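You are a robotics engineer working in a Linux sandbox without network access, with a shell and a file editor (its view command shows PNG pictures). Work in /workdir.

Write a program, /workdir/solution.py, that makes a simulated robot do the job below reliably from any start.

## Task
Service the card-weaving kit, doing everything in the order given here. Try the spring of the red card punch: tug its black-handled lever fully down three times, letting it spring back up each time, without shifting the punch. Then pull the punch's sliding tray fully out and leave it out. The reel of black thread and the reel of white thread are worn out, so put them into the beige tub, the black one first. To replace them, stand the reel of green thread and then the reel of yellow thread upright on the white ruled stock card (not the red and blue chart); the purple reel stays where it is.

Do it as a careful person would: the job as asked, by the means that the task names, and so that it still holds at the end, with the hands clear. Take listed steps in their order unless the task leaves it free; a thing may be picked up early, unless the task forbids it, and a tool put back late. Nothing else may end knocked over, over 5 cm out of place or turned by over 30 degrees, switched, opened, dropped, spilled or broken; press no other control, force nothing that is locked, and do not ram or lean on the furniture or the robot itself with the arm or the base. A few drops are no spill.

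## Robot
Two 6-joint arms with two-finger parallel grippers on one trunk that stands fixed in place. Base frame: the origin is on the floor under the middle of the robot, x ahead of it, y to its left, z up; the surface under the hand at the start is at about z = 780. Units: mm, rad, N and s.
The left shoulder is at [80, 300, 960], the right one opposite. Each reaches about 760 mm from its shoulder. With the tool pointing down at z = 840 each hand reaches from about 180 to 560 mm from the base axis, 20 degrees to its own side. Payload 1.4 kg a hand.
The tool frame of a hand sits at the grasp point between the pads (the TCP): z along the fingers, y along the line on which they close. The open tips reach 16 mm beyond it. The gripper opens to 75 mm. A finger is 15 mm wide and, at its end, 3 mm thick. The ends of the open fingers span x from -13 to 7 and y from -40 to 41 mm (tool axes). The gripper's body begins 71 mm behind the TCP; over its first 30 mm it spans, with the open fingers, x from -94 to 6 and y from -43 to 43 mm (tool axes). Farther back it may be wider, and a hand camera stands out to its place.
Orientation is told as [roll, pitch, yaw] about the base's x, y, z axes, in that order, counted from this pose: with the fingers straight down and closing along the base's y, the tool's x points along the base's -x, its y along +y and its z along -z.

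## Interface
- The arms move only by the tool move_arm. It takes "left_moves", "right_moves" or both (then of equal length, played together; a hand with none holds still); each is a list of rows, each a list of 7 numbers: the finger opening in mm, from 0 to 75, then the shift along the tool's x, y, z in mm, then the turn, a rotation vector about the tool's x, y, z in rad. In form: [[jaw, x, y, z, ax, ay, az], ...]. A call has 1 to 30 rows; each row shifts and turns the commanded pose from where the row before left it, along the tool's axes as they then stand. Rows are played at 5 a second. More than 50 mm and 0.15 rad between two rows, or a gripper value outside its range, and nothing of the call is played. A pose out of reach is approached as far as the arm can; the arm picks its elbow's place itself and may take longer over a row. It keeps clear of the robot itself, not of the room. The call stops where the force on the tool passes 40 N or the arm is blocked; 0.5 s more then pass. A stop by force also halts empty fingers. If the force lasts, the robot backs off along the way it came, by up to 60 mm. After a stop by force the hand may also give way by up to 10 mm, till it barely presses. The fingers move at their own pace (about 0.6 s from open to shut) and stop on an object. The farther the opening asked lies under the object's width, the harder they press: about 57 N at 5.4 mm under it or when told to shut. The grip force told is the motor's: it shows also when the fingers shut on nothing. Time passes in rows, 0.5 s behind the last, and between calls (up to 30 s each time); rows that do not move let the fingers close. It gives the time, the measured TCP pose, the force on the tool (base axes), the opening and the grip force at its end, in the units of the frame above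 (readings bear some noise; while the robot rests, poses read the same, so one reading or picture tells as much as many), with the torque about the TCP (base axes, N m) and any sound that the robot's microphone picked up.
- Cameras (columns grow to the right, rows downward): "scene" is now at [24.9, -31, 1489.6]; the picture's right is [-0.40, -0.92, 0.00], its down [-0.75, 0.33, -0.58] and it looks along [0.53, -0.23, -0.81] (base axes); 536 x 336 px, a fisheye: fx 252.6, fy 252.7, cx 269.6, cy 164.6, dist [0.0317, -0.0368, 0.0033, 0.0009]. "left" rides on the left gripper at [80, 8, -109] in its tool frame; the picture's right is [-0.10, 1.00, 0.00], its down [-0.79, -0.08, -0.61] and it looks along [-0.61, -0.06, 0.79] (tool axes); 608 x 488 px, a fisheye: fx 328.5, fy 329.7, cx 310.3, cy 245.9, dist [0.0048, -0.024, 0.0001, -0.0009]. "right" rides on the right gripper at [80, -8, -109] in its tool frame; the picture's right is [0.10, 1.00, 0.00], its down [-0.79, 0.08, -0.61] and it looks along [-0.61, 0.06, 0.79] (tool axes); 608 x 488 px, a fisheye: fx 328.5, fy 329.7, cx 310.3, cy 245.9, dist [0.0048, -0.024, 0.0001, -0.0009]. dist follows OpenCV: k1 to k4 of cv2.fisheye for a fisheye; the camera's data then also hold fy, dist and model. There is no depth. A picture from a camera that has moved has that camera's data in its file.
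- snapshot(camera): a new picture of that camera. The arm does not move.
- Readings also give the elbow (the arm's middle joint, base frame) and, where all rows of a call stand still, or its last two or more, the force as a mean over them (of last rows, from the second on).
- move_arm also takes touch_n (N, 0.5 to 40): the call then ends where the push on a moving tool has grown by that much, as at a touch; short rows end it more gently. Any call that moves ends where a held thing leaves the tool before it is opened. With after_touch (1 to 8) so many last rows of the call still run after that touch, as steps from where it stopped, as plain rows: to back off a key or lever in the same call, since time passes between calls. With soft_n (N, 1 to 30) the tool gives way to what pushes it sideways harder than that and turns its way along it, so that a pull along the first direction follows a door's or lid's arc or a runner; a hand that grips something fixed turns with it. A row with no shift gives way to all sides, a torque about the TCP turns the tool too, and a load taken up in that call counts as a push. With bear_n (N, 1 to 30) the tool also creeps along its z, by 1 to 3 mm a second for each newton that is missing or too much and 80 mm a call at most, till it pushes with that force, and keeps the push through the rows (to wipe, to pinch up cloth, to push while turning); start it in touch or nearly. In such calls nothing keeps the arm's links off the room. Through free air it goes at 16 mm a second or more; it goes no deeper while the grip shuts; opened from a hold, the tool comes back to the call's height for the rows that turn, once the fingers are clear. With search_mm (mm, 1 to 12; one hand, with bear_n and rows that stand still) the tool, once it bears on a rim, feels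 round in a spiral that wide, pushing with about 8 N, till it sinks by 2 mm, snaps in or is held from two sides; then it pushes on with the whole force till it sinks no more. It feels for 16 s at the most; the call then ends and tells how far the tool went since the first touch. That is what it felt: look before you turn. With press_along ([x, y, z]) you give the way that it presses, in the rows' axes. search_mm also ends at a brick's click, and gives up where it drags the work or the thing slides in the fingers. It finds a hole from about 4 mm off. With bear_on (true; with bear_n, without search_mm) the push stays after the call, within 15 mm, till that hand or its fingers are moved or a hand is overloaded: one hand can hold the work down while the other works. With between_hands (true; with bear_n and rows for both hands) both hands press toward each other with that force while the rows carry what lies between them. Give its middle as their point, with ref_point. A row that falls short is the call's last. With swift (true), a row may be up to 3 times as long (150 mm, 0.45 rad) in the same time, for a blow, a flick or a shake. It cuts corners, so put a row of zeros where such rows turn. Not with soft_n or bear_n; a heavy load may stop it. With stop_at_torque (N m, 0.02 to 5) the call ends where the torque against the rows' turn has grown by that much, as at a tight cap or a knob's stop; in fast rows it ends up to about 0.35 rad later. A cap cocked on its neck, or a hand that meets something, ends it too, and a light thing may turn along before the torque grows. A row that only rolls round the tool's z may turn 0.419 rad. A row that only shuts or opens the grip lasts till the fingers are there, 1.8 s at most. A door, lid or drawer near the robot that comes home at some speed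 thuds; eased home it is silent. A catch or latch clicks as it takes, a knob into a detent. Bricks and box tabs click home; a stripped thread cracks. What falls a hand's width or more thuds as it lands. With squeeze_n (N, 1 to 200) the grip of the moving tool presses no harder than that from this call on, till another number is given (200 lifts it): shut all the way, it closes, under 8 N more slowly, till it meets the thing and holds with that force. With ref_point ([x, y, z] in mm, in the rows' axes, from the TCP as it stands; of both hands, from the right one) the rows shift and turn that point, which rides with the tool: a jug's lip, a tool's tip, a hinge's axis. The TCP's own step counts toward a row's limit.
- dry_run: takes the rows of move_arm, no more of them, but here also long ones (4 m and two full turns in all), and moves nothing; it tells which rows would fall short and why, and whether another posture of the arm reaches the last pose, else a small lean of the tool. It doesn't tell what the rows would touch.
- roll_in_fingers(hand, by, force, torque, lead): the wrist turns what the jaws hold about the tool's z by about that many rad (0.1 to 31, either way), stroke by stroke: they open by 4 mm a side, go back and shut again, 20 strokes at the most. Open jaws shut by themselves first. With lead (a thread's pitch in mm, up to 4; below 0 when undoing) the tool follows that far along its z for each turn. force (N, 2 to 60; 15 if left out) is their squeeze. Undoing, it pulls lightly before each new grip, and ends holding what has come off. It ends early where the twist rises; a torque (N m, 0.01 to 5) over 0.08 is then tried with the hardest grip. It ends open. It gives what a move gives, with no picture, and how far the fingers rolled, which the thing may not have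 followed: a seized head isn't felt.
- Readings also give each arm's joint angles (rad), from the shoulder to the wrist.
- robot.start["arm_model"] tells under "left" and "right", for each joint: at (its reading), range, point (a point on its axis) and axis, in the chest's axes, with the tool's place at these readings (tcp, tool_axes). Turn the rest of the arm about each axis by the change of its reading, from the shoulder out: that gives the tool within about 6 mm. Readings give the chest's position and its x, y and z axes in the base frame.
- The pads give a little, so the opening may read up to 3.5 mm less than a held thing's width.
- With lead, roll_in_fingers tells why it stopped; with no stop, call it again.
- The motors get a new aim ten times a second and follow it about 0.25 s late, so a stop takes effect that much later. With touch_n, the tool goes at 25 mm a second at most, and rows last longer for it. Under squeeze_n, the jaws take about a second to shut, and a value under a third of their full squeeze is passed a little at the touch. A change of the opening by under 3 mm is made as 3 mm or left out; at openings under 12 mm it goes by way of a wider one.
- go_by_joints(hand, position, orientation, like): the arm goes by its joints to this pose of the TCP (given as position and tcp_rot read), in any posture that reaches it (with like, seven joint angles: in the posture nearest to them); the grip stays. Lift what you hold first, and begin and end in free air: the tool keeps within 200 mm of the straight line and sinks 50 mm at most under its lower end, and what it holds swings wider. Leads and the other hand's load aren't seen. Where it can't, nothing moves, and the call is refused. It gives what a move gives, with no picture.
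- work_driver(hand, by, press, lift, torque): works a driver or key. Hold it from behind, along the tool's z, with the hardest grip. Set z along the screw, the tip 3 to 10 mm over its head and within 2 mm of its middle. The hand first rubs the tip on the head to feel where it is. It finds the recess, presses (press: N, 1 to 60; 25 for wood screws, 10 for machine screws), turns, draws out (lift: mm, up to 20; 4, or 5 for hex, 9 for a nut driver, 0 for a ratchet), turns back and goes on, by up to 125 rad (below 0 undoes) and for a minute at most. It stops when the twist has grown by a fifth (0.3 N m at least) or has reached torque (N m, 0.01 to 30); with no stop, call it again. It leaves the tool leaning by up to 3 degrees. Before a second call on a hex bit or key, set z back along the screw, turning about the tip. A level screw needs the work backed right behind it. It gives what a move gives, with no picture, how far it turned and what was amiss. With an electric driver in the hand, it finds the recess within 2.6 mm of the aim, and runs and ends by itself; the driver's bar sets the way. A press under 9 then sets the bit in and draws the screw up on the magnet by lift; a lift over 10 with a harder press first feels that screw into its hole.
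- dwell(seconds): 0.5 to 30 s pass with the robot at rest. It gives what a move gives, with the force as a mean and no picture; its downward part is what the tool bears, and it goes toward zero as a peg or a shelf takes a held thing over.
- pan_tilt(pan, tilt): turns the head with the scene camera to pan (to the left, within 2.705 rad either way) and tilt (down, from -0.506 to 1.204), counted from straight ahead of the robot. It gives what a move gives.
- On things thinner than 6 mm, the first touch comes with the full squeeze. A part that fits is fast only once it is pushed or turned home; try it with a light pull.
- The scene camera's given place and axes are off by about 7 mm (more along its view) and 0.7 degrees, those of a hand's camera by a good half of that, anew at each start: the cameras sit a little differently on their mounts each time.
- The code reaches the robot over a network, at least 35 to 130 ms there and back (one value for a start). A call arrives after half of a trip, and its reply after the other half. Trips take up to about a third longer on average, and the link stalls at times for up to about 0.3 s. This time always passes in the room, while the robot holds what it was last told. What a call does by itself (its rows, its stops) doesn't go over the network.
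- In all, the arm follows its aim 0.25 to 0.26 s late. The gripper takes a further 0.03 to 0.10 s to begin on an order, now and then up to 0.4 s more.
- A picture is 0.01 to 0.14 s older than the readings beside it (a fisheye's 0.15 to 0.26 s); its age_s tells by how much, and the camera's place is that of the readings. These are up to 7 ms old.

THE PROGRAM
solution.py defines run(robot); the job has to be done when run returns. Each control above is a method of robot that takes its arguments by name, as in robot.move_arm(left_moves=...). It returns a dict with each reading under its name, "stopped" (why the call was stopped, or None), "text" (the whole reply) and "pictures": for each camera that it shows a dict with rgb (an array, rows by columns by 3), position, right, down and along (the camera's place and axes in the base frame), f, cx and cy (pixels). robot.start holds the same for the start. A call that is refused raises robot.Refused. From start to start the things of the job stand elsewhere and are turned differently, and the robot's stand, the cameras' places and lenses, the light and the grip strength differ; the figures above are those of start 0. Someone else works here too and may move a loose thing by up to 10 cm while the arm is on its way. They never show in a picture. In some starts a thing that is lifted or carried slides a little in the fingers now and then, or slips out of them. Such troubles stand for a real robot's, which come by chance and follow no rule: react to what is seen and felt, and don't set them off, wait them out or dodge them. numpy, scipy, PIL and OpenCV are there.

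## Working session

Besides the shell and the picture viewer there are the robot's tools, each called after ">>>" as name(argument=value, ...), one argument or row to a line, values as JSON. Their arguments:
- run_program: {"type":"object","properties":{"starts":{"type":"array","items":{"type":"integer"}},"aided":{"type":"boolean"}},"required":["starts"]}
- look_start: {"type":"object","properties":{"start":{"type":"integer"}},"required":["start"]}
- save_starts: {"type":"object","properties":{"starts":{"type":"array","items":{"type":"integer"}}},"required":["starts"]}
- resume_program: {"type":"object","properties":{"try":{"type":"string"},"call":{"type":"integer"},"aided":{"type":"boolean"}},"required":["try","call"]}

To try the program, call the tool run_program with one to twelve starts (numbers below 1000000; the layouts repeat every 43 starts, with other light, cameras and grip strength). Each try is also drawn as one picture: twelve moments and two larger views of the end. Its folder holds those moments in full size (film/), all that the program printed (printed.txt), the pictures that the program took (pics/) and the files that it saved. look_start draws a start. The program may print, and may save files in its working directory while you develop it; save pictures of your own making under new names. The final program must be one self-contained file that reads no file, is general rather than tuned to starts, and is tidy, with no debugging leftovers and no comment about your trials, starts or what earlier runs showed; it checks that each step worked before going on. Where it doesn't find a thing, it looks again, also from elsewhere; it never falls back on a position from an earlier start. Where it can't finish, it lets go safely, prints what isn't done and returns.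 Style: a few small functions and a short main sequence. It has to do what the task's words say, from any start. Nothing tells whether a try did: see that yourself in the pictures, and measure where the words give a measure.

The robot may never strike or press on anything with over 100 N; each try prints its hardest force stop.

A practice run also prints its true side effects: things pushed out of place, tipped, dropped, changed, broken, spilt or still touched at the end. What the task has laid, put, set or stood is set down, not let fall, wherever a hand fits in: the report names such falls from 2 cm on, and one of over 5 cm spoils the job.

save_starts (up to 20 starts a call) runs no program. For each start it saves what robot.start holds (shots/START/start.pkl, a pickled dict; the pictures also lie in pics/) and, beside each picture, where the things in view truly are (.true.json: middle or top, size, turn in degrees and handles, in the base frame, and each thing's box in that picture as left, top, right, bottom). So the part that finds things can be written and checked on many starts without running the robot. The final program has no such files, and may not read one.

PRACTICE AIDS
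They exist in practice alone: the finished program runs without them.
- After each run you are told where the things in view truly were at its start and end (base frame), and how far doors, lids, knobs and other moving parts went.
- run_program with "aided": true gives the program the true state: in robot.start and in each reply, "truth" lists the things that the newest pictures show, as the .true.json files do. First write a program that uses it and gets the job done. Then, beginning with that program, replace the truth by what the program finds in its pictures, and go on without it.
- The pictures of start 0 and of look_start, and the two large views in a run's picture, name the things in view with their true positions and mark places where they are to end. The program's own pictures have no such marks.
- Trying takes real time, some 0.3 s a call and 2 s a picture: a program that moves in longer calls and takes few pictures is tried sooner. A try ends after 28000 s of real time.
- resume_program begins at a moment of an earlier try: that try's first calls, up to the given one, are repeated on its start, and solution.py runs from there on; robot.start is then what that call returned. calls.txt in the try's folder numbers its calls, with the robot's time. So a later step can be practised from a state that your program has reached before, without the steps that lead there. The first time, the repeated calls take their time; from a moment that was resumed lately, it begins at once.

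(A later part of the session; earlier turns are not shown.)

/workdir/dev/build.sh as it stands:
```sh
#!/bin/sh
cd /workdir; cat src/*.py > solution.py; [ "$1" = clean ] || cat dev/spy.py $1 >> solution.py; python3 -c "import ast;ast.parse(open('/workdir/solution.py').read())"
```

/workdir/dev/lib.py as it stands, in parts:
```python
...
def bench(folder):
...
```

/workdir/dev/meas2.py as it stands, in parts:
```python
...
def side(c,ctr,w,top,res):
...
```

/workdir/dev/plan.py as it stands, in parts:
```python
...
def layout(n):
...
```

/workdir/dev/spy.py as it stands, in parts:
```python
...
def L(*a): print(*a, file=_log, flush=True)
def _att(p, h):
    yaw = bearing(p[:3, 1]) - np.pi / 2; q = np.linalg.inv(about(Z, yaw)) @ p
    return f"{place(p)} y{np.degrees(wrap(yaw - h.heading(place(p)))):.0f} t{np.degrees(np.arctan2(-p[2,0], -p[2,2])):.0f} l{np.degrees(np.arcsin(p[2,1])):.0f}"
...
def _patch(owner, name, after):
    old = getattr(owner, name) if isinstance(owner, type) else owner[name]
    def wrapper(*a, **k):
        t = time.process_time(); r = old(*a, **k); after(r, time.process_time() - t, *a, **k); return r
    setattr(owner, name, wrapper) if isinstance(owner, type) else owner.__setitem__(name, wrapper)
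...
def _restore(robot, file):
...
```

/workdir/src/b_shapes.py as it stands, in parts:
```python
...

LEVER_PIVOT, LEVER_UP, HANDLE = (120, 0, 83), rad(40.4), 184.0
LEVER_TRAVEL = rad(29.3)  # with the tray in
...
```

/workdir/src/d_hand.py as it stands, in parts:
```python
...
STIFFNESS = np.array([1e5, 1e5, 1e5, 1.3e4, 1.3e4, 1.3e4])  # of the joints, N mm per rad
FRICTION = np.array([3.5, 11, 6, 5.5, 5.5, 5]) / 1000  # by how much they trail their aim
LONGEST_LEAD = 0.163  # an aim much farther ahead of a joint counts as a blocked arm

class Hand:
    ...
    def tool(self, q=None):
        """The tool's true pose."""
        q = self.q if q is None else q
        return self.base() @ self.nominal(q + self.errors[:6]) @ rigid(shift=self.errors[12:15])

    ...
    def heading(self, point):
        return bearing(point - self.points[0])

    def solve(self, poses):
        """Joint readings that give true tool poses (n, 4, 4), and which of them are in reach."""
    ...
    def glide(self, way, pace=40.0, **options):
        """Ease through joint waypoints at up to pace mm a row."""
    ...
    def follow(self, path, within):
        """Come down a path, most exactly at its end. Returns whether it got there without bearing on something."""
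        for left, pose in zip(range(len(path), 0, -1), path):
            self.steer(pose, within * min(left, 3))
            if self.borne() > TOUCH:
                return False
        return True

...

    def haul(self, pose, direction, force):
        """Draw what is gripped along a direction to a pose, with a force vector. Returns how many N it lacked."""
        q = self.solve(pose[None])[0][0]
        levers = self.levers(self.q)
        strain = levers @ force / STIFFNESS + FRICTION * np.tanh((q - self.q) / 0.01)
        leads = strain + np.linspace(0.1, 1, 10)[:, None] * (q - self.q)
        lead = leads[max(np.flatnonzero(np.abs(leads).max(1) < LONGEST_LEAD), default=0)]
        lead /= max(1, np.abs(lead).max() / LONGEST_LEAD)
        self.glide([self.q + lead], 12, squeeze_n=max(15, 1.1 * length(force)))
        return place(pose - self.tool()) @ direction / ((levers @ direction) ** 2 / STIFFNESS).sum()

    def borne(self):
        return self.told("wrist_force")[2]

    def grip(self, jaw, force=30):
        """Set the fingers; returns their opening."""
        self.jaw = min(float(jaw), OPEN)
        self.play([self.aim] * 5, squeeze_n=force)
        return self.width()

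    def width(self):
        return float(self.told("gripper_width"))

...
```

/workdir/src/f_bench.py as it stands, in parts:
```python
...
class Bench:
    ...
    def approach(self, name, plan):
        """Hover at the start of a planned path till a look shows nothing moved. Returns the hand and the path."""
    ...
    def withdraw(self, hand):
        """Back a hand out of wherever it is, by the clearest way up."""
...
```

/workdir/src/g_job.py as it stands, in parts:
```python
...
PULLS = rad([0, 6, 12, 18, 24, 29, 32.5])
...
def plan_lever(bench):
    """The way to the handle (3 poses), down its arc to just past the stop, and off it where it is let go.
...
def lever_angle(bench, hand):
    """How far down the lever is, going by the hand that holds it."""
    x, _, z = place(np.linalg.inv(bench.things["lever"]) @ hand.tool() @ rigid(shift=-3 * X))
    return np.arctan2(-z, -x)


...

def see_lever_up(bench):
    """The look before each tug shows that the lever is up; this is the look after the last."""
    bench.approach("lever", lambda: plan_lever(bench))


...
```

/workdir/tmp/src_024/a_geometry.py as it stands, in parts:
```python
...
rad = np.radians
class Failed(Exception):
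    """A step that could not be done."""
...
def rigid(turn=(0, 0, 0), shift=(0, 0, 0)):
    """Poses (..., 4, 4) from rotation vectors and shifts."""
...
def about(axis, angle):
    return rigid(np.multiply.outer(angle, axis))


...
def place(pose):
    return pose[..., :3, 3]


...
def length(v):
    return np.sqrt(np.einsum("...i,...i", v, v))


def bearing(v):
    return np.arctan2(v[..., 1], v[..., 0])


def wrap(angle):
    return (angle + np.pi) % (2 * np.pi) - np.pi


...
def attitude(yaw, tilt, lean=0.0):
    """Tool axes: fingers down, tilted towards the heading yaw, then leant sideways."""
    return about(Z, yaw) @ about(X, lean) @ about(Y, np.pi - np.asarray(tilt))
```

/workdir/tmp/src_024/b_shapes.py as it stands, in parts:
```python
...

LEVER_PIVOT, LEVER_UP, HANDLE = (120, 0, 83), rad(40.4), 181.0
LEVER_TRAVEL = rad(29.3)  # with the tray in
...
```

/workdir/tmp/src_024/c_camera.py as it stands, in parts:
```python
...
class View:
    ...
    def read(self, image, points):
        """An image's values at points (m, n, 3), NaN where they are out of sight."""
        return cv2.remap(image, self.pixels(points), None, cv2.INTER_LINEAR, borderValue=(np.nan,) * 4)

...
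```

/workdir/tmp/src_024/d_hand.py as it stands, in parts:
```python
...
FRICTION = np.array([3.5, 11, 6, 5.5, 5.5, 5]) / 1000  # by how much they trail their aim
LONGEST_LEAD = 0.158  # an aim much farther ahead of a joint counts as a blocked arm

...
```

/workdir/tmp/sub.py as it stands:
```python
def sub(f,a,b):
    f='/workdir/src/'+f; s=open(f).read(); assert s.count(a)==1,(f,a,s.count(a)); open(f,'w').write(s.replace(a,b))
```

```bash
cd /workdir && cat > tmp/x.py <<'E'
_S['verbose']=1
def ang(h): return [x['now'] for x in h.reading.get('truth',()) if 'lever' in x['name']]
def _run(robot):
    b = _restore(robot, '/workdir/runs/025_start24/state59.pkl'); b.tugs=0
    h, path = b.approach("lever", lambda: plan_lever(b)); h.follow(path[1:4], 3); h.grip(0,10)
    for n in (8,11,14,17):
        th=lever_angle(b,h); along,_,up=(b.things["lever"] @ about(Y,-th))[:3,:3].T
        r=robot.move_arm(left_moves=[[0,0,0,0,0,0,0]]*12, bear_n=n, press_along=(-up@h.tool()[:3,:3]).tolist(), squeeze_n=12); h.reading=r
        L(n, np.degrees(lever_angle(b,h)), ang(h), h.q*1000, r['text'][:300].split('\n')[0])
E
dev/build.sh tmp/x.py
```

```text
(no output)
```

>>> resume_program(
  try="025_start24",
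  call=59,
  aided=true,
)

```text
start 24: the program ran to its end; ended at 112 s after 13 calls; force stops 0; side effects: reel green is still touched; picture: runs/028_start24/film.png
truly, at the start (base frame, mm): card punch lever middle [767.0, 60.0, 932.0], turned to -0.0 degrees (shut 0.0, open 36.0); card punch tray middle [759.0, 60.0, 801.0], slid to 0.0 (shut 0.0, open 120.0); thread spool middle [690.0, -154.0, 805.0], turned -90.0 degrees; waste tub middle [700.0, -418.0, 828.0], turned -2.0 degrees; thread spool middle [690.0, -186.0, 805.0], turned -90.0 degrees; thread spool middle [501.0, 82.0, 801.0], turned 134.0 degrees; pasteboard stock card middle [543.0, -139.0, 780.0], turned 140.0 degrees; thread spool middle [516.0, -355.0, 801.0], turned -166.0 degrees; ink pad middle [570.0, 450.0, 788.0], turned -90.0 degrees; thread spool middle [580.0, -470.0, 801.0], turned -90.0 degrees; sponge middle [700.0, 300.0, 796.0]; bead dish middle [690.0, -170.0, 796.0], turned -90.0 degrees; rubber stamp middle [730.0, 470.0, 819.0], turned -90.0 degrees; threading chart middle [833.0, -280.0, 780.0], its own corners [[777.0, -190.0, 780.0], [771.0, -365.0, 780.0], [889.0, -370.0, 780.0], [895.0, -194.0, 780.0]], 100% lying open
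truly, at the end (base frame, mm): card punch lever middle [764.0, 60.0, 932.0], turned to -0.0 degrees (shut 0.0, open 36.0); card punch tray middle [756.0, 60.0, 801.0], slid to 0.0 (shut 0.0, open 120.0); thread spool middle [690.0, -154.0, 805.0], turned -90.0 degrees; waste tub middle [700.0, -418.0, 828.0], turned -2.0 degrees; thread spool middle [690.0, -186.0, 805.0], turned -90.0 degrees; thread spool middle [506.0, 79.0, 804.0], turned 134.0 degrees; pasteboard stock card middle [543.0, -139.0, 780.0], turned 140.0 degrees; thread spool middle [516.0, -355.0, 801.0], turned -166.0 degrees; card punch middle [727.0, 61.0, 827.0], turned -92.0 degrees; card punch ram middle [826.0, 58.0, 839.0], slid to -0.0 (shut 0.0, open 10.0); sponge middle [700.0, 300.0, 796.0]; bead dish middle [690.0, -170.0, 796.0], turned -90.0 degrees; lace bobbin bag middle [879.0, -133.0, 789.0], turned -90.0 degrees; pliers middle [942.0, 253.0, 788.0], turned 10.0 degrees; thread spool middle [580.0, -470.0, 801.0], turned -90.0 degrees; green card blank middle [840.0, 375.0, 780.0], turned -95.0 degrees
truly, parts that move: card punch lever turns from 0 (shut) to 36 (open) degrees: -0 at the start, -0 to 8.6 on the way, -0 at the end; card punch tray slides from 0 (shut) to 120 (open) mm: 0 at the start, 0 to 0 on the way, 0 at the end; card punch ram slides from 0 (shut) to 10 (open) mm: -0 at the start, -0 to 2.4 on the way, -0 at the end
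calls 72 pictures 1 cpu 1
```

```bash
cd /workdir && tail -12 $(ls -d runs/* | tail -1)/log.txt | cut -c1-330
```

```text
#67 97s _run>follow>steer l n4 [718.2  54.9 980.4] y20 t70 l0 F[-5.7  1.9  0.9] w63.1 g0.1
      lag [ -6.   -6.1  33.1 -21.8  -7.9 -11.2] T[-0.2  0.2  0.5]
#68 100s _run>grip l n5 [719.1  54.2 974.8] y19 t69 l0 F[-3.3  1.3 -0.5] w34.1 g11.4
      lag [ -4.  -16.1  35.1 -18.8   4.1  -7.2] T[-0.1 -1.   0.5]
#69 104s _run l n12 [708.4  53.6 964.9] y19 t74 l-1 F[12.5 -5.7  1.2] w34.3 g12.3
8 5.464498842537449 [3.2] [ 435.4  998.   918.    16.  1958.   127. ] clock: 103.5
#70 106s _run l n12 [692.4  54.4 951.2] y19 t75 l-2 F[16.3 -5.7 -0.1] w34.5 g13.6 MOVED card punch [-2.  1.  0.]
11 11.655838444507886 [8.6] [ 444.4  922.  1141.  -161.  1957.   127. ] clock: 106.5
#71 109s _run l n12 [664.3  63.9 911.2] y20 t72 l-1 F[-9.   4.  -0.3] w23.1 g0.1 STOP stopped in row 9 (left hand): the held thing left the tool; the commanded pose is now the measured one
14 25.666311355255147 [-0.0] [ 454.4  873.  1342.  -241.  1976.   141. ] clock: 108.8
#72 112s _run l n12 [657.7  61.1 893.4] y20 t77 l-3 F[ 2.7 -0.1  7.1] w0.0 g7.5
17 30.996132295665472 [-0.0] [ 466.4  894.  1487.  -520.  1988.   131. ] clock: 111.8
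```

```bash
cd /workdir && cat > tmp/e.py <<'E'
exec(open('/workdir/tmp/sub.py').read())
f='/workdir/src/g_job.py'; s=open(f).read()
a=s.index('PULLS = '); b=s.index('def see_lever_up(')
s=s[:a]+'''PULLS, LET_GO = rad(np.r_[0:31:3, 32.5]), 5  # angles of the lever, and the step at which it is let go
PINCH = rigid(shift=(3, 0, -7))  # the tool, seen from the middle of what its tips hold


def plan_lever(bench):
    """The way to the handle (3 poses), down its arc to just past the stop, and off it where it is let go.

    The fingers point as steeply as the reach allows, since the wrist is too soft for much force across them.
    """
    rest, options = bench.things["lever"], []
    handle = rigid(shift=place(rest @ about(Y, -PULLS) @ rigid(shift=-HANDLE * X)))
    tilts = rad(np.arange(46, 86, 0.5))[:, None] - 0.65 * PULLS
    arcs = handle @ attitude(bearing(rest[:3, 0]), tilts) @ PINCH
    for hand in bench.hands:
        q, reached = hand.solve(arcs.reshape(-1, 4, 4))
        reached = (reached & (q[:, 2] > hand.limits[2, 0] + 0.03)).reshape(tilts.shape)
        if reached.any(0).all():
            least = reached.argmax(0)
            options.append((least.sum() + length(place(rest) - hand.points[0]) / 100, hand, least))
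    if not options:
        raise Failed("the lever is out of reach")
    _, hand, least = min(options, key=lambda option: option[0])
    arc = arcs[least, np.arange(len(PULLS))]
    way_on, way_off = arc[0] @ rigid(shift=np.outer([-54, -36, -18], Z)), arc[LET_GO] @ rigid(shift=[-50 * Z])
    return hand, np.vstack([way_on, arc, way_off]), 64


def lever_angle(bench, hand):
    """How far down the lever is, going by the hand that holds it."""
    x, _, z = place(np.linalg.inv(bench.things["lever"]) @ hand.tool() @ np.linalg.inv(PINCH))
    return np.arctan2(-z, -x)


def slanted(hand, pose, down, inward):
    """A downward force plus as much of an inward one as takes load off the wrist."""
    forces = down + np.outer(np.arange(23), inward)
    bend = np.abs(forces @ hand.levers(hand.solve(pose[None])[0][0])[3]) / STIFFNESS[3]
    return forces[(np.maximum(bend, 0.05) + 0.002 * length(forces)).argmin()]


def pull_down(bench, hand, arc):
    """Pull the gripped lever along its arc till more force takes it no farther. Returns whether that was its stop."""
    force, top = 5.0, lever_angle(bench, hand)
    for step in np.minimum(np.arange(1, len(PULLS) + 6), len(PULLS) - 1):
        inward, _, up = (bench.things["lever"] @ about(Y, -PULLS[step]))[:3, :3].T
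        before, at_stop = lever_angle(bench, hand), PULLS[step] > LEVER_TRAVEL
        lacking = hand.haul(arc[step], -up, slanted(hand, arc[step], -force * up, inward), wary=at_stop)
        if hand.width() < 30:
            return False
        if force > 21 and before - top > LEVER_TRAVEL - rad(1.5) and lever_angle(bench, hand) < before + rad(0.8):
            return True
        force = min(force + 1.4 + np.clip(lacking, -1, 1.5), 28)
    return False


def tug_lever(bench, count):
    """Grip the handle, pull it down, ease off and let it spring back."""
    if bench.tugs >= count:
        return
    hand, path = bench.approach("lever", lambda: plan_lever(bench))
    if not hand.follow(path[1:4], 2.5) or not 30 < hand.grip(0, 8) < 40:
        raise Failed("the lever's handle was missed")
    bench.tugs += pull_down(bench, hand, path[3:])
    way = hand.solve(path[3:])[0]
    hand.glide(way[LET_GO:-3][::-1], 12)
    hand.grip(64)
    hand.glide(way[-1:], 12)
    if bench.tugs < count:
        raise Failed("the lever did not go fully down")


'''+s[b:]
open(f,'w').write(s)
f='/workdir/src/d_hand.py'; s=open(f).read()
a=s.index('    def haul('); b=s.index('    def borne(')
s=s[:a]+'''    def haul(self, pose, direction, force, wary=True):
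        """Draw what is gripped along a direction to a pose, with a force vector. Returns how many N it lacked.

        wary: a stop may be in the way, so the aim keeps near the arm.
        """
        q = self.solve(pose[None])[0][0]
        levers = self.levers(q)
        lead = q - self.q + levers @ force / STIFFNESS + FRICTION * np.tanh((q - self.q) / 0.01)
        lead /= max(1, wary * np.abs(lead).max() / LONGEST_LEAD)
        self.glide([self.q + lead], 12, squeeze_n=3 + 0.8 * length(force))
        return place(pose - self.tool()) @ direction / ((levers @ direction) ** 2 / STIFFNESS).sum()

'''+s[b:]
open(f,'w').write(s)
sub('b_shapes.py','rad(40.4), 184.0','rad(40.4), 181.0')
sub('d_hand.py','LONGEST_LEAD = 0.163','LONGEST_LEAD = 0.158')
E
python3 tmp/e.py; cat > tmp/x.py <<'E'
_S['verbose']=1
def ang(h): return [x['now'] for x in h.reading.get('truth',()) if 'lever' in x['name']]
def _run(robot):
    b = _restore(robot, '/workdir/runs/025_start24/state59.pkl'); b.tugs=0
    h,p,j=plan_lever(b); L([_att(x,h)[-6:-3] for x in p])
    tug_lever(b,1); tug_lever(b,2)
_patch(Hand,'haul',lambda r,t,h,p,d,f,**k: L(f"      force {f@d:.1f} of {length(f):.1f} lacking {r:.1f} angle {np.degrees(lever_angle(_S['bench'],h)):.1f} true {ang(h)}"))
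E
dev/build.sh tmp/x.py; cat > dev/last.sh <<'E'
#!/bin/sh
# compact log of the newest run, continuation lines joined
cat $(ls -d /workdir/runs/${1:-*} | tail -1)/log.txt | grep -v "File\|\^" | sed 's/_run>//; s/tug_lever>//; s/ T\[.*//' | awk '/^      /{sub(/^ +/," "); printf "%s",$0; next}{printf "\n%s",$0}' | tr -s ' ' | cut -c1-230
E
chmod +x dev/last.sh
```

```text
(no output)
```

>>> resume_program(
  try="025_start24",
  call=59,
  aided=true,
)

```text
start 24: the program ran to its end; ended at 110 s after 13 calls; force stops 0; side effects: punch lever is still touched; picture: runs/029_start24/film.png
truly, at the start (base frame, mm): card punch lever middle [767.0, 60.0, 932.0], turned to -0.0 degrees (shut 0.0, open 36.0); card punch tray middle [759.0, 60.0, 801.0], slid to 0.0 (shut 0.0, open 120.0); thread spool middle [690.0, -154.0, 805.0], turned -90.0 degrees; waste tub middle [700.0, -418.0, 828.0], turned -2.0 degrees; thread spool middle [690.0, -186.0, 805.0], turned -90.0 degrees; thread spool middle [501.0, 82.0, 801.0], turned 134.0 degrees; pasteboard stock card middle [543.0, -139.0, 780.0], turned 140.0 degrees; thread spool middle [516.0, -355.0, 801.0], turned -166.0 degrees; ink pad middle [570.0, 450.0, 788.0], turned -90.0 degrees; thread spool middle [580.0, -470.0, 801.0], turned -90.0 degrees; sponge middle [700.0, 300.0, 796.0]; bead dish middle [690.0, -170.0, 796.0], turned -90.0 degrees; rubber stamp middle [730.0, 470.0, 819.0], turned -90.0 degrees; threading chart middle [833.0, -280.0, 780.0], its own corners [[777.0, -190.0, 780.0], [771.0, -365.0, 780.0], [889.0, -370.0, 780.0], [895.0, -194.0, 780.0]], 100% lying open
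truly, at the end (base frame, mm): card punch lever middle [765.0, 60.0, 930.0], turned to 1.6 degrees (shut 0.0, open 36.0); card punch tray middle [759.0, 60.0, 801.0], slid to 0.0 (shut 0.0, open 120.0); thread spool middle [690.0, -154.0, 805.0], turned -90.0 degrees; waste tub middle [700.0, -418.0, 828.0], turned -2.0 degrees; thread spool middle [690.0, -186.0, 805.0], turned -90.0 degrees; thread spool middle [501.0, 82.0, 801.0], turned 134.0 degrees; pasteboard stock card middle [543.0, -139.0, 780.0], turned 140.0 degrees; thread spool middle [516.0, -355.0, 801.0], turned -166.0 degrees; card punch middle [730.0, 60.0, 827.0], turned -90.0 degrees; card punch ram middle [829.0, 60.0, 839.0], slid to 0.4 (shut 0.0, open 10.0); bead dish middle [690.0, -170.0, 796.0], turned -90.0 degrees; sponge middle [700.0, 300.0, 796.0]; lace bobbin bag middle [879.0, -133.0, 789.0], turned -90.0 degrees; pliers middle [942.0, 253.0, 788.0], turned 10.0 degrees; thread spool middle [580.0, -470.0, 801.0], turned -90.0 degrees; drop spindle middle [970.0, -121.0, 796.0], turned -13.0 degrees
truly, parts that move: card punch lever turns from 0 (shut) to 36 (open) degrees: -0 at the start, -0 to 4.4 on the way, 1.6 at the end; card punch tray slides from 0 (shut) to 120 (open) mm: 0 at the start, 0 to 0 on the way, 0 at the end; card punch ram slides from 0 (shut) to 10 (open) mm: -0 at the start, -0 to 1.2 on the way, 0.4 at the end
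er
    t = time.process_time(); r = old(*a, **k); after(r, time.process_time() - t, *a, **k); return r
                                 ~~~^^^^^^^^^
  File "solution.py", line 412, in play
    raise Failed(f"the {self.side} arm stopped: {self.reading['stopped']}")
<run_path>.Failed: the left arm stopped: stopped in row 9 (left hand): the arm was blocked; the commanded pose is now the measured one

calls 72 pictures 1 cpu 1
```

```bash
cd /workdir && dev/last.sh | grep -v "approach\|follow" | head -48
```

```text
 plan_lever [] left [663.6 55.5 999.9] y21 t68 l0 .. [713.8 54.7 980.1] y20 t68 l0 .. [645.7 55.8 968.1] y22 t58 l0 0.1s
['t68', 't68', 't68', 't68', 't66', 't64', 't62', 't60', 't58', 't57', 't55', 't54', 't52', 't52', 't51', 't58']
 plan_lever [] left [663.6 55.5 999.9] y21 t68 l0 .. [713.8 54.7 980.1] y20 t68 l0 .. [645.7 55.8 968.1] y22 t58 l0 0.1s
 view 16 ties 0 0.4s
 update lever True
#69 102s grip l n5 [715.2 53.9 978.5] y20 t69 l-0 F[-3.5 1.6 -0.2] w34.1 g10.8 lag [-1.9 -8.6 2.1 -3.9 -6.6 -4. ]
#70 104s pull_down>haul l n8 [709.1 49.5 972.6] y20 t67 l-0 F[-8. 5.1 1. ] w33.9 g10.8 lag [ 6.9 31.6 14.2 109.7 -13.6 9.1] force 5.0 of 5.0 lacking 0.1 angle 2.6 true [1.8]
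#71 106s pull_down>haul l n5 [703.8 53.6 965.3] y20 t65 l-0 F[ 2.1 -0.7 3.8] w34.1 g10.7 lag [ 4.6 47.3 -1.3 154.6 -17.7 9.6] force 6.5 of 6.8 lacking 0.1 angle 5.8 true [4.4]
#72 110s pull_down>haul l n9 [714.2 56.2 964.6] y20 t67 l-1 F[ 9.1 -3. 2.4] w34.1 g19.0 STOP stopped in row 9 (left hand): the arm was blocked; the commanded pose is now the measured one
Traceback (most recent call last):
<run_path>.Failed: the left arm stopped: stopped in row 9 (left hand): the arm was blocked; the commanded pose is now the measured one
```

```bash
cd /workdir && cat > tmp/x.py <<'E'
_S['verbose']=1
def ang(h): return [x['now'] for x in h.reading.get('truth',()) if 'lever' in x['name']]
def _run(robot):
    b = _restore(robot, '/workdir/runs/025_start24/state59.pkl'); b.tugs=0
    for pace,grip in ((12,18),(30,18),(6,18)):
        h, path = b.approach("lever", lambda: plan_lever(b)); h.follow(path[1:4], 2.5); h.grip(0,grip)
        arc=path[3:-1]; qs=h.solve(arc)[0]; way=[]
        for k in range(1,10):
            inward,_,up=(b.things["lever"] @ about(Y,-PULLS[k]))[:3,:3].T
            f=slanted(h,arc[k],-(5.5+0.5*np.degrees(PULLS[k]))*up,inward); way.append(qs[k]+h.levers(qs[k])@f/STIFFNESS); L(k,f@-up,f@inward,(way[-1]-qs[k])*1000)
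        try:
            h.glide(way,pace); L('angle',np.degrees(lever_angle(b,h)),ang(h))
            h.glide(way[::-1]+[qs[1]],12)
        except Failed as e: L(e,ang(h)); h.aim=h.q
        h.grip(64); b.withdraw(h)
E
dev/build.sh tmp/x.py
```

```text
(no output)
```

>>> resume_program(
  try="025_start24",
  call=59,
  aided=true,
)

```text
start 24: the program ran to its end; ended at 186 s after 57 calls; force stops 0; side effects: none; picture: runs/030_start24/film.png
truly, at the start (base frame, mm): card punch lever middle [767.0, 60.0, 932.0], turned to -0.0 degrees (shut 0.0, open 36.0); card punch tray middle [759.0, 60.0, 801.0], slid to 0.0 (shut 0.0, open 120.0); thread spool middle [690.0, -154.0, 805.0], turned -90.0 degrees; waste tub middle [700.0, -418.0, 828.0], turned -2.0 degrees; thread spool middle [690.0, -186.0, 805.0], turned -90.0 degrees; thread spool middle [501.0, 82.0, 801.0], turned 134.0 degrees; pasteboard stock card middle [543.0, -139.0, 780.0], turned 140.0 degrees; thread spool middle [516.0, -355.0, 801.0], turned -166.0 degrees; ink pad middle [570.0, 450.0, 788.0], turned -90.0 degrees; thread spool middle [580.0, -470.0, 801.0], turned -90.0 degrees; sponge middle [700.0, 300.0, 796.0]; bead dish middle [690.0, -170.0, 796.0], turned -90.0 degrees; rubber stamp middle [730.0, 470.0, 819.0], turned -90.0 degrees; threading chart middle [833.0, -280.0, 780.0], its own corners [[777.0, -190.0, 780.0], [771.0, -365.0, 780.0], [889.0, -370.0, 780.0], [895.0, -194.0, 780.0]], 100% lying open
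truly, at the end (base frame, mm): card punch lever middle [767.0, 60.0, 932.0], turned to -0.0 degrees (shut 0.0, open 36.0); card punch tray middle [759.0, 60.0, 801.0], slid to 0.0 (shut 0.0, open 120.0); thread spool middle [690.0, -154.0, 805.0], turned -90.0 degrees; waste tub middle [700.0, -418.0, 828.0], turned -2.0 degrees; thread spool middle [690.0, -186.0, 805.0], turned -90.0 degrees; thread spool middle [501.0, 82.0, 801.0], turned 134.0 degrees; pasteboard stock card middle [543.0, -139.0, 780.0], turned 140.0 degrees; thread spool middle [516.0, -355.0, 801.0], turned -166.0 degrees; card punch middle [730.0, 60.0, 827.0], turned -90.0 degrees; card punch ram middle [829.0, 60.0, 839.0], slid to -0.0 (shut 0.0, open 10.0); bead dish middle [690.0, -170.0, 796.0], turned -90.0 degrees; sponge middle [700.0, 300.0, 796.0]; thread spool middle [580.0, -470.0, 801.0], turned -90.0 degrees; lace bobbin bag middle [879.0, -133.0, 789.0], turned -90.0 degrees; pliers middle [942.0, 253.0, 788.0], turned 10.0 degrees; green card blank middle [840.0, 375.0, 780.0], turned -95.0 degrees
truly, parts that move: card punch lever turns from 0 (shut) to 36 (open) degrees: -0 at the start, -0 to 3.8 on the way, -0 at the end; card punch tray slides from 0 (shut) to 120 (open) mm: 0 at the start, 0 to 0 on the way, 0 at the end; card punch ram slides from 0 (shut) to 10 (open) mm: -0 at the start, -0 to 1 on the way, -0 at the end
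calls 116 pictures 3 cpu 3
```

```bash
cd /workdir && dev/last.sh | grep -v "approach\|follow\|withdraw" | head -58
```

```text
 plan_lever [] left [663.6 55.5 999.9] y21 t68 l0 .. [713.8 54.7 980.1] y20 t68 l0 .. [645.7 55.8 968.1] y22 t58 l0 0.1s
 view 16 ties 0 0.4s
 update lever True
#70 103s grip l n5 [713.9 53.1 978.8] y20 t69 l-0 F[-3.4 1.5 -0.9] w33.9 g18.0 lag [ -1.2 -17.3 24.5 -14.8 -2.7 -5.7]
1 7.000000000000009 1.5744881269498733e-15 [ 10.5 37.3 27.9 120.6 -17.2 0.3]
2 8.500000000000009 3.000000000000004 [ 5.9 58.4 39.6 144.4 -21.5 0.4]
3 10.000000000000018 22.000000000000032 [-32.7 132.2 70.8 124.3 -15.9 0.5]
4 11.500000000000018 22.000000000000025 [-33.4 134.2 71.1 114.7 -14.9 0.5]
5 13.000000000000018 22.000000000000025 [-34.4 136.2 71.5 103.3 -13.4 0.4]
6 14.500000000000027 22.000000000000036 [-35.7 138.2 71.5 93.7 -11.9 0.4]
7 16.00000000000003 22.000000000000032 [-37.2 140.2 71.5 82.1 -9.8 0.4]
8 17.50000000000004 22.00000000000004 [-38.9 141.9 71.3 68.3 -7. 0.4]
9 19.00000000000003 22.00000000000002 [-40.8 142.3 69.9 46.3 -3.8 0.7]
#71 109s _run l n21 [691. 55.8 876.7] y21 t54 l-1 F[12.6 -6.8 -1.9] w24.9 g0.0 STOP stopped in row 21 (left hand): the arm was blocked; the commanded pose is now the measured one
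the left arm stopped: stopped in row 21 (left hand): the arm was blocked; the commanded pose is now the measured one [-0.0]
#72 111s grip l n5 [686.5 56.9 876.2] y21 t53 l-0 F[-5.9 3.8 -2.3] w63.8 g0.0 lag [ 0.4 12. -14. -18. -2. 2. ]
 plan_lever [] left [663.5 52.5 999.9] y21 t68 l0 .. [713.8 51.7 980.1] y20 t68 l0 .. [645.4 52.8 967.6] y22 t59 l0 0.1s
 view 17 ties 1 0.4s
 update lever True
#88 135s grip l n5 [715.1 53.1 986.8] y20 t69 l-0 F[ 5.3 -1.9 0.8] w33.9 g17.0 lag [ -0.1 -20.2 77.5 -62.3 -3.9 2.6]
1 7.000000000000009 1.5744881269498733e-15 [ 10.5 37.3 28.1 120.5 -17. 0.3]
2 8.500000000000009 3.000000000000004 [ 5.9 58.5 39.6 144.4 -21.6 0.4]
3 10.000000000000018 22.000000000000032 [-32.7 132.3 70.9 124.3 -15.9 0.5]
4 11.500000000000018 22.000000000000025 [-33.5 134.2 71.2 114.7 -15. 0.5]
5 13.000000000000018 22.000000000000025 [-34.5 136.3 71.3 107. -14. 0.5]
6 14.500000000000027 22.000000000000036 [-35.7 138.3 71.4 97.5 -12.5 0.4]
7 16.00000000000003 22.000000000000032 [-37.3 140.2 71.3 86.1 -10.5 0.4]
8 17.50000000000004 22.00000000000004 [-39. 141.9 71.1 72.5 -7.8 0.4]
9 19.00000000000003 22.00000000000002 [-41. 143.5 70.7 56.5 -4.4 0.4]
#89 139s _run l n10 [706.8 53.1 944.7] y21 t63 l-3 F[ 5.4 -1. 2.9] w34.1 g16.7 STOP stopped in row 10 (left hand): the arm was blocked; the commanded pose is now the measured one
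the left arm stopped: stopped in row 10 (left hand): the arm was blocked; the commanded pose is now the measured one [3.8]
#90 141s grip l n5 [690.9 57.4 922.3] y21 t57 l-1 F[-0.6 -0.4 1.9] w63.8 g0.1 lag [ 0.4 -4. -6. -99. 9. -3. ]
 plan_lever [] left [663.5 52. 999.9] y21 t68 l0 .. [713.8 51.2 980.1] y20 t68 l0 .. [645.4 52.3 967.6] y22 t59 l0 0.1s
 view 18 ties 2 0.4s
 update lever True
#109 169s grip l n5 [714.9 54.3 989. ] y19 t69 l-0 F[-2.2 1. 0.4] w33.9 g16.0 lag [ -3. -26.4 5.3 -26.7 9.9 -13.9]
1 7.000000000000009 1.5744881269498733e-15 [ 10.4 37.3 28.3 120.6 -16.8 0.3]
2 8.500000000000009 3.000000000000004 [ 5.8 58.4 39.7 144.6 -21.4 0.4]
3 10.000000000000018 22.000000000000032 [-32.4 132.1 70.5 124.5 -15.7 0.5]
4 11.500000000000018 22.000000000000025 [-33.2 134. 70.7 118.4 -15.3 0.5]
5 13.000000000000018 22.000000000000025 [-34.2 136.1 71. 107.1 -13.9 0.5]
6 14.500000000000027 22.000000000000036 [-35.4 138.1 71. 97.7 -12.4 0.4]
7 16.00000000000003 22.000000000000032 [-36.9 140. 70.9 86.2 -10.4 0.4]
8 17.50000000000004 22.00000000000004 [-38.6 141.7 70.6 72.6 -7.7 0.4]
9 19.00000000000003 22.00000000000002 [-40.6 143.2 70.2 56.5 -4.4 0.4]
#110 176s _run l n30 [706.3 52.4 977.8] y21 t66 l-1 F[ 8.5 -4.3 3.1] w34.1 g17.9 STOP stopped in row 30 (left hand): the arm was blocked; the commanded pose is now the measured one
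the left arm stopped: stopped in row 30 (left hand): the arm was blocked; the commanded pose is now the measured one [3.1]
#111 178s grip l n5 [698.4 58.9 961.4] y21 t63 l0 F[ 1.7 -2. 0.9] w64.0 g0.1 lag [ -2.4 5. -24. -51. 5. -6. ]
```

```bash
cd /workdir && cat > tmp/t.py <<'E'
src=open('/workdir/dev/plan.py').read().split("if __name__")[0]; exec(src)
P=rad(np.array([0,10,20,32]))
for n in range(33):
    b=layout(n); rest=b.things['lever']; out=f'{n:2d} '
    for h in b.hands:
        hp=place(rest@rigid(shift=-181*X)); out+=f"| {h.side[0]} d{length((hp-h.points[0])[:2]):.0f} y{np.degrees(wrap(bearing(rest[:3,0])-h.heading(hp))):.0f} "
        for roll in (-1,1):
            for off in range(0,20,2):
                arc=rest@about(Y,-P)@rigid(shift=-176*X)@attitude(0,np.pi/2+rad(off)*np.maximum(1-P/0.35,0))@about(Z,roll*np.pi/2)@rigid(shift=3*X)
                arc=np.vstack([arc[:1]@rigid(shift=-55*Z),arc]); q,ok=h.solve(arc)
                if ok.all(): out+=f"{roll:+d}:o{off} m{np.minimum(q-h.limits[:,0],h.limits[:,1]-q).min():.2f} e{q[:,2].max():.1f} w{q[:,3].min():.1f} "; break
    print(out)
E
python3 tmp/t.py
```

```text
 0 | r d659 y-33 -1:o14 m0.14 e1.3 w-0.6 +1:o10 m0.01 e1.7 w-0.9 | l d602 y23 -1:o0 m0.11 e2.1 w-1.1 +1:o0 m0.50 e1.8 w-1.0 
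 1 | r d716 y-45 | l d510 y10 -1:o0 m0.02 e2.5 w-1.5 +1:o0 m0.11 e2.4 w-1.4 
 2 | r d728 y-34 +1:o18 m0.06 e1.2 w-0.6 | l d631 y18 -1:o0 m0.21 e2.0 w-1.1 +1:o0 m0.42 e1.8 w-1.0 
 3 | r d648 y-39 -1:o16 m0.09 e1.3 w-0.6 | l d537 y21 -1:o0 m0.14 e2.4 w-1.3 +1:o0 m0.29 e2.2 w-1.2 
 4 | r d512 y-27 -1:o0 m0.31 e2.2 w-1.2 +1:o0 m0.03 e2.5 w-1.4 | l d903 y12 
 5 | r d702 y-31 +1:o8 m0.04 e1.5 w-0.8 | l d648 y22 -1:o0 m0.14 e1.9 w-1.0 +1:o2 m0.16 e1.6 w-0.9 
 6 | r d758 y-37 | l d618 y13 -1:o0 m0.28 e2.0 w-1.1 +1:o0 m0.44 e1.9 w-1.0 
 7 | r d687 y-37 +1:o14 m0.00 e1.5 w-0.7 | l d584 y19 -1:o0 m0.18 e2.2 w-1.2 +1:o0 m0.40 e2.0 w-1.1 
 8 | r d688 y-37 +1:o14 m0.00 e1.5 w-0.7 | l d584 y19 -1:o0 m0.18 e2.2 w-1.2 +1:o0 m0.40 e2.0 w-1.1 
 9 | r d659 y-33 -1:o14 m0.14 e1.3 w-0.6 +1:o10 m0.01 e1.7 w-0.9 | l d602 y23 -1:o0 m0.11 e2.1 w-1.1 +1:o0 m0.50 e1.8 w-1.0 
10 | r d702 y-31 +1:o8 m0.04 e1.5 w-0.8 | l d648 y22 -1:o0 m0.14 e1.9 w-1.0 +1:o2 m0.16 e1.6 w-0.9 
11 | r d729 y-34 +1:o18 m0.07 e1.2 w-0.6 | l d632 y18 -1:o0 m0.21 e2.0 w-1.1 +1:o0 m0.42 e1.8 w-1.0 
12 | r d702 y-31 +1:o8 m0.04 e1.5 w-0.8 | l d648 y22 -1:o0 m0.14 e1.9 w-1.0 +1:o2 m0.16 e1.6 w-0.9 
13 | r d702 y-31 +1:o8 m0.04 e1.5 w-0.8 | l d648 y22 -1:o0 m0.14 e1.9 w-1.0 +1:o2 m0.16 e1.6 w-0.9 
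14 | r d659 y-33 -1:o14 m0.14 e1.3 w-0.6 +1:o10 m0.01 e1.7 w-0.9 | l d602 y23 -1:o0 m0.11 e2.1 w-1.1 +1:o0 m0.50 e1.8 w-1.0 
15 | r d648 y-39 -1:o16 m0.09 e1.3 w-0.6 | l d537 y21 -1:o0 m0.14 e2.4 w-1.3 +1:o0 m0.29 e2.2 w-1.2 
16 | r d728 y-34 +1:o18 m0.06 e1.2 w-0.6 | l d631 y18 -1:o0 m0.21 e2.0 w-1.1 +1:o0 m0.42 e1.8 w-1.0 
17 | r d786 y-45 | l d554 y4 -1:o0 m0.16 e2.3 w-1.3 +1:o0 m0.20 e2.3 w-1.3 
18 | r d728 y-34 +1:o18 m0.06 e1.2 w-0.6 | l d631 y18 -1:o0 m0.21 e2.0 w-1.1 +1:o0 m0.42 e1.8 w-1.0 
19 | r d720 y-51 | l d454 y5 
20 | r d770 y-32 | l d679 y16 -1:o0 m0.20 e1.7 w-0.9 +1:o6 m0.02 e1.5 w-0.8 
21 | r d729 y-34 +1:o18 m0.06 e1.2 w-0.6 | l d631 y18 -1:o0 m0.21 e2.0 w-1.1 +1:o0 m0.42 e1.8 w-1.0 
22 | r d758 y-37 | l d618 y13 -1:o0 m0.28 e2.0 w-1.1 +1:o0 m0.44 e1.9 w-1.0 
23 | r d729 y-34 +1:o18 m0.06 e1.2 w-0.6 | l d632 y18 -1:o0 m0.21 e2.0 w-1.1 +1:o0 m0.42 e1.8 w-1.0 
24 | r d745 y-29 | l d695 y20 -1:o4 m0.17 e1.6 w-0.9 +1:o14 m0.07 e1.3 w-0.7 
25 | r d728 y-34 +1:o18 m0.06 e1.2 w-0.6 | l d631 y18 -1:o0 m0.21 e2.0 w-1.1 +1:o0 m0.42 e1.8 w-1.0 
26 | r d729 y-34 +1:o18 m0.06 e1.2 w-0.6 | l d632 y18 -1:o0 m0.21 e2.0 w-1.1 +1:o0 m0.42 e1.8 w-1.0 
27 | r d719 y-40 +1:o18 m0.00 e1.2 w-0.6 | l d570 y14 -1:o0 m0.21 e2.3 w-1.3 +1:o0 m0.31 e2.1 w-1.2 
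28 | r d786 y-45 | l d554 y4 -1:o0 m0.16 e2.3 w-1.3 +1:o0 m0.19 e2.3 w-1.3 
29 | r d688 y-37 +1:o14 m0.00 e1.5 w-0.7 | l d584 y19 -1:o0 m0.18 e2.2 w-1.2 +1:o0 m0.40 e2.0 w-1.1 
30 | r d728 y-34 +1:o18 m0.07 e1.2 w-0.6 | l d631 y18 -1:o0 m0.21 e2.0 w-1.1 +1:o0 m0.42 e1.8 w-1.0 
31 | r d688 y-37 +1:o14 m0.00 e1.5 w-0.7 | l d584 y19 -1:o0 m0.18 e2.2 w-1.2 +1:o0 m0.40 e2.0 w-1.1 
32 | r d688 y-37 +1:o14 m0.00 e1.5 w-0.7 | l d584 y19 -1:o0 m0.18 e2.2 w-1.2 +1:o0 m0.40 e2.0 w-1.1 
```

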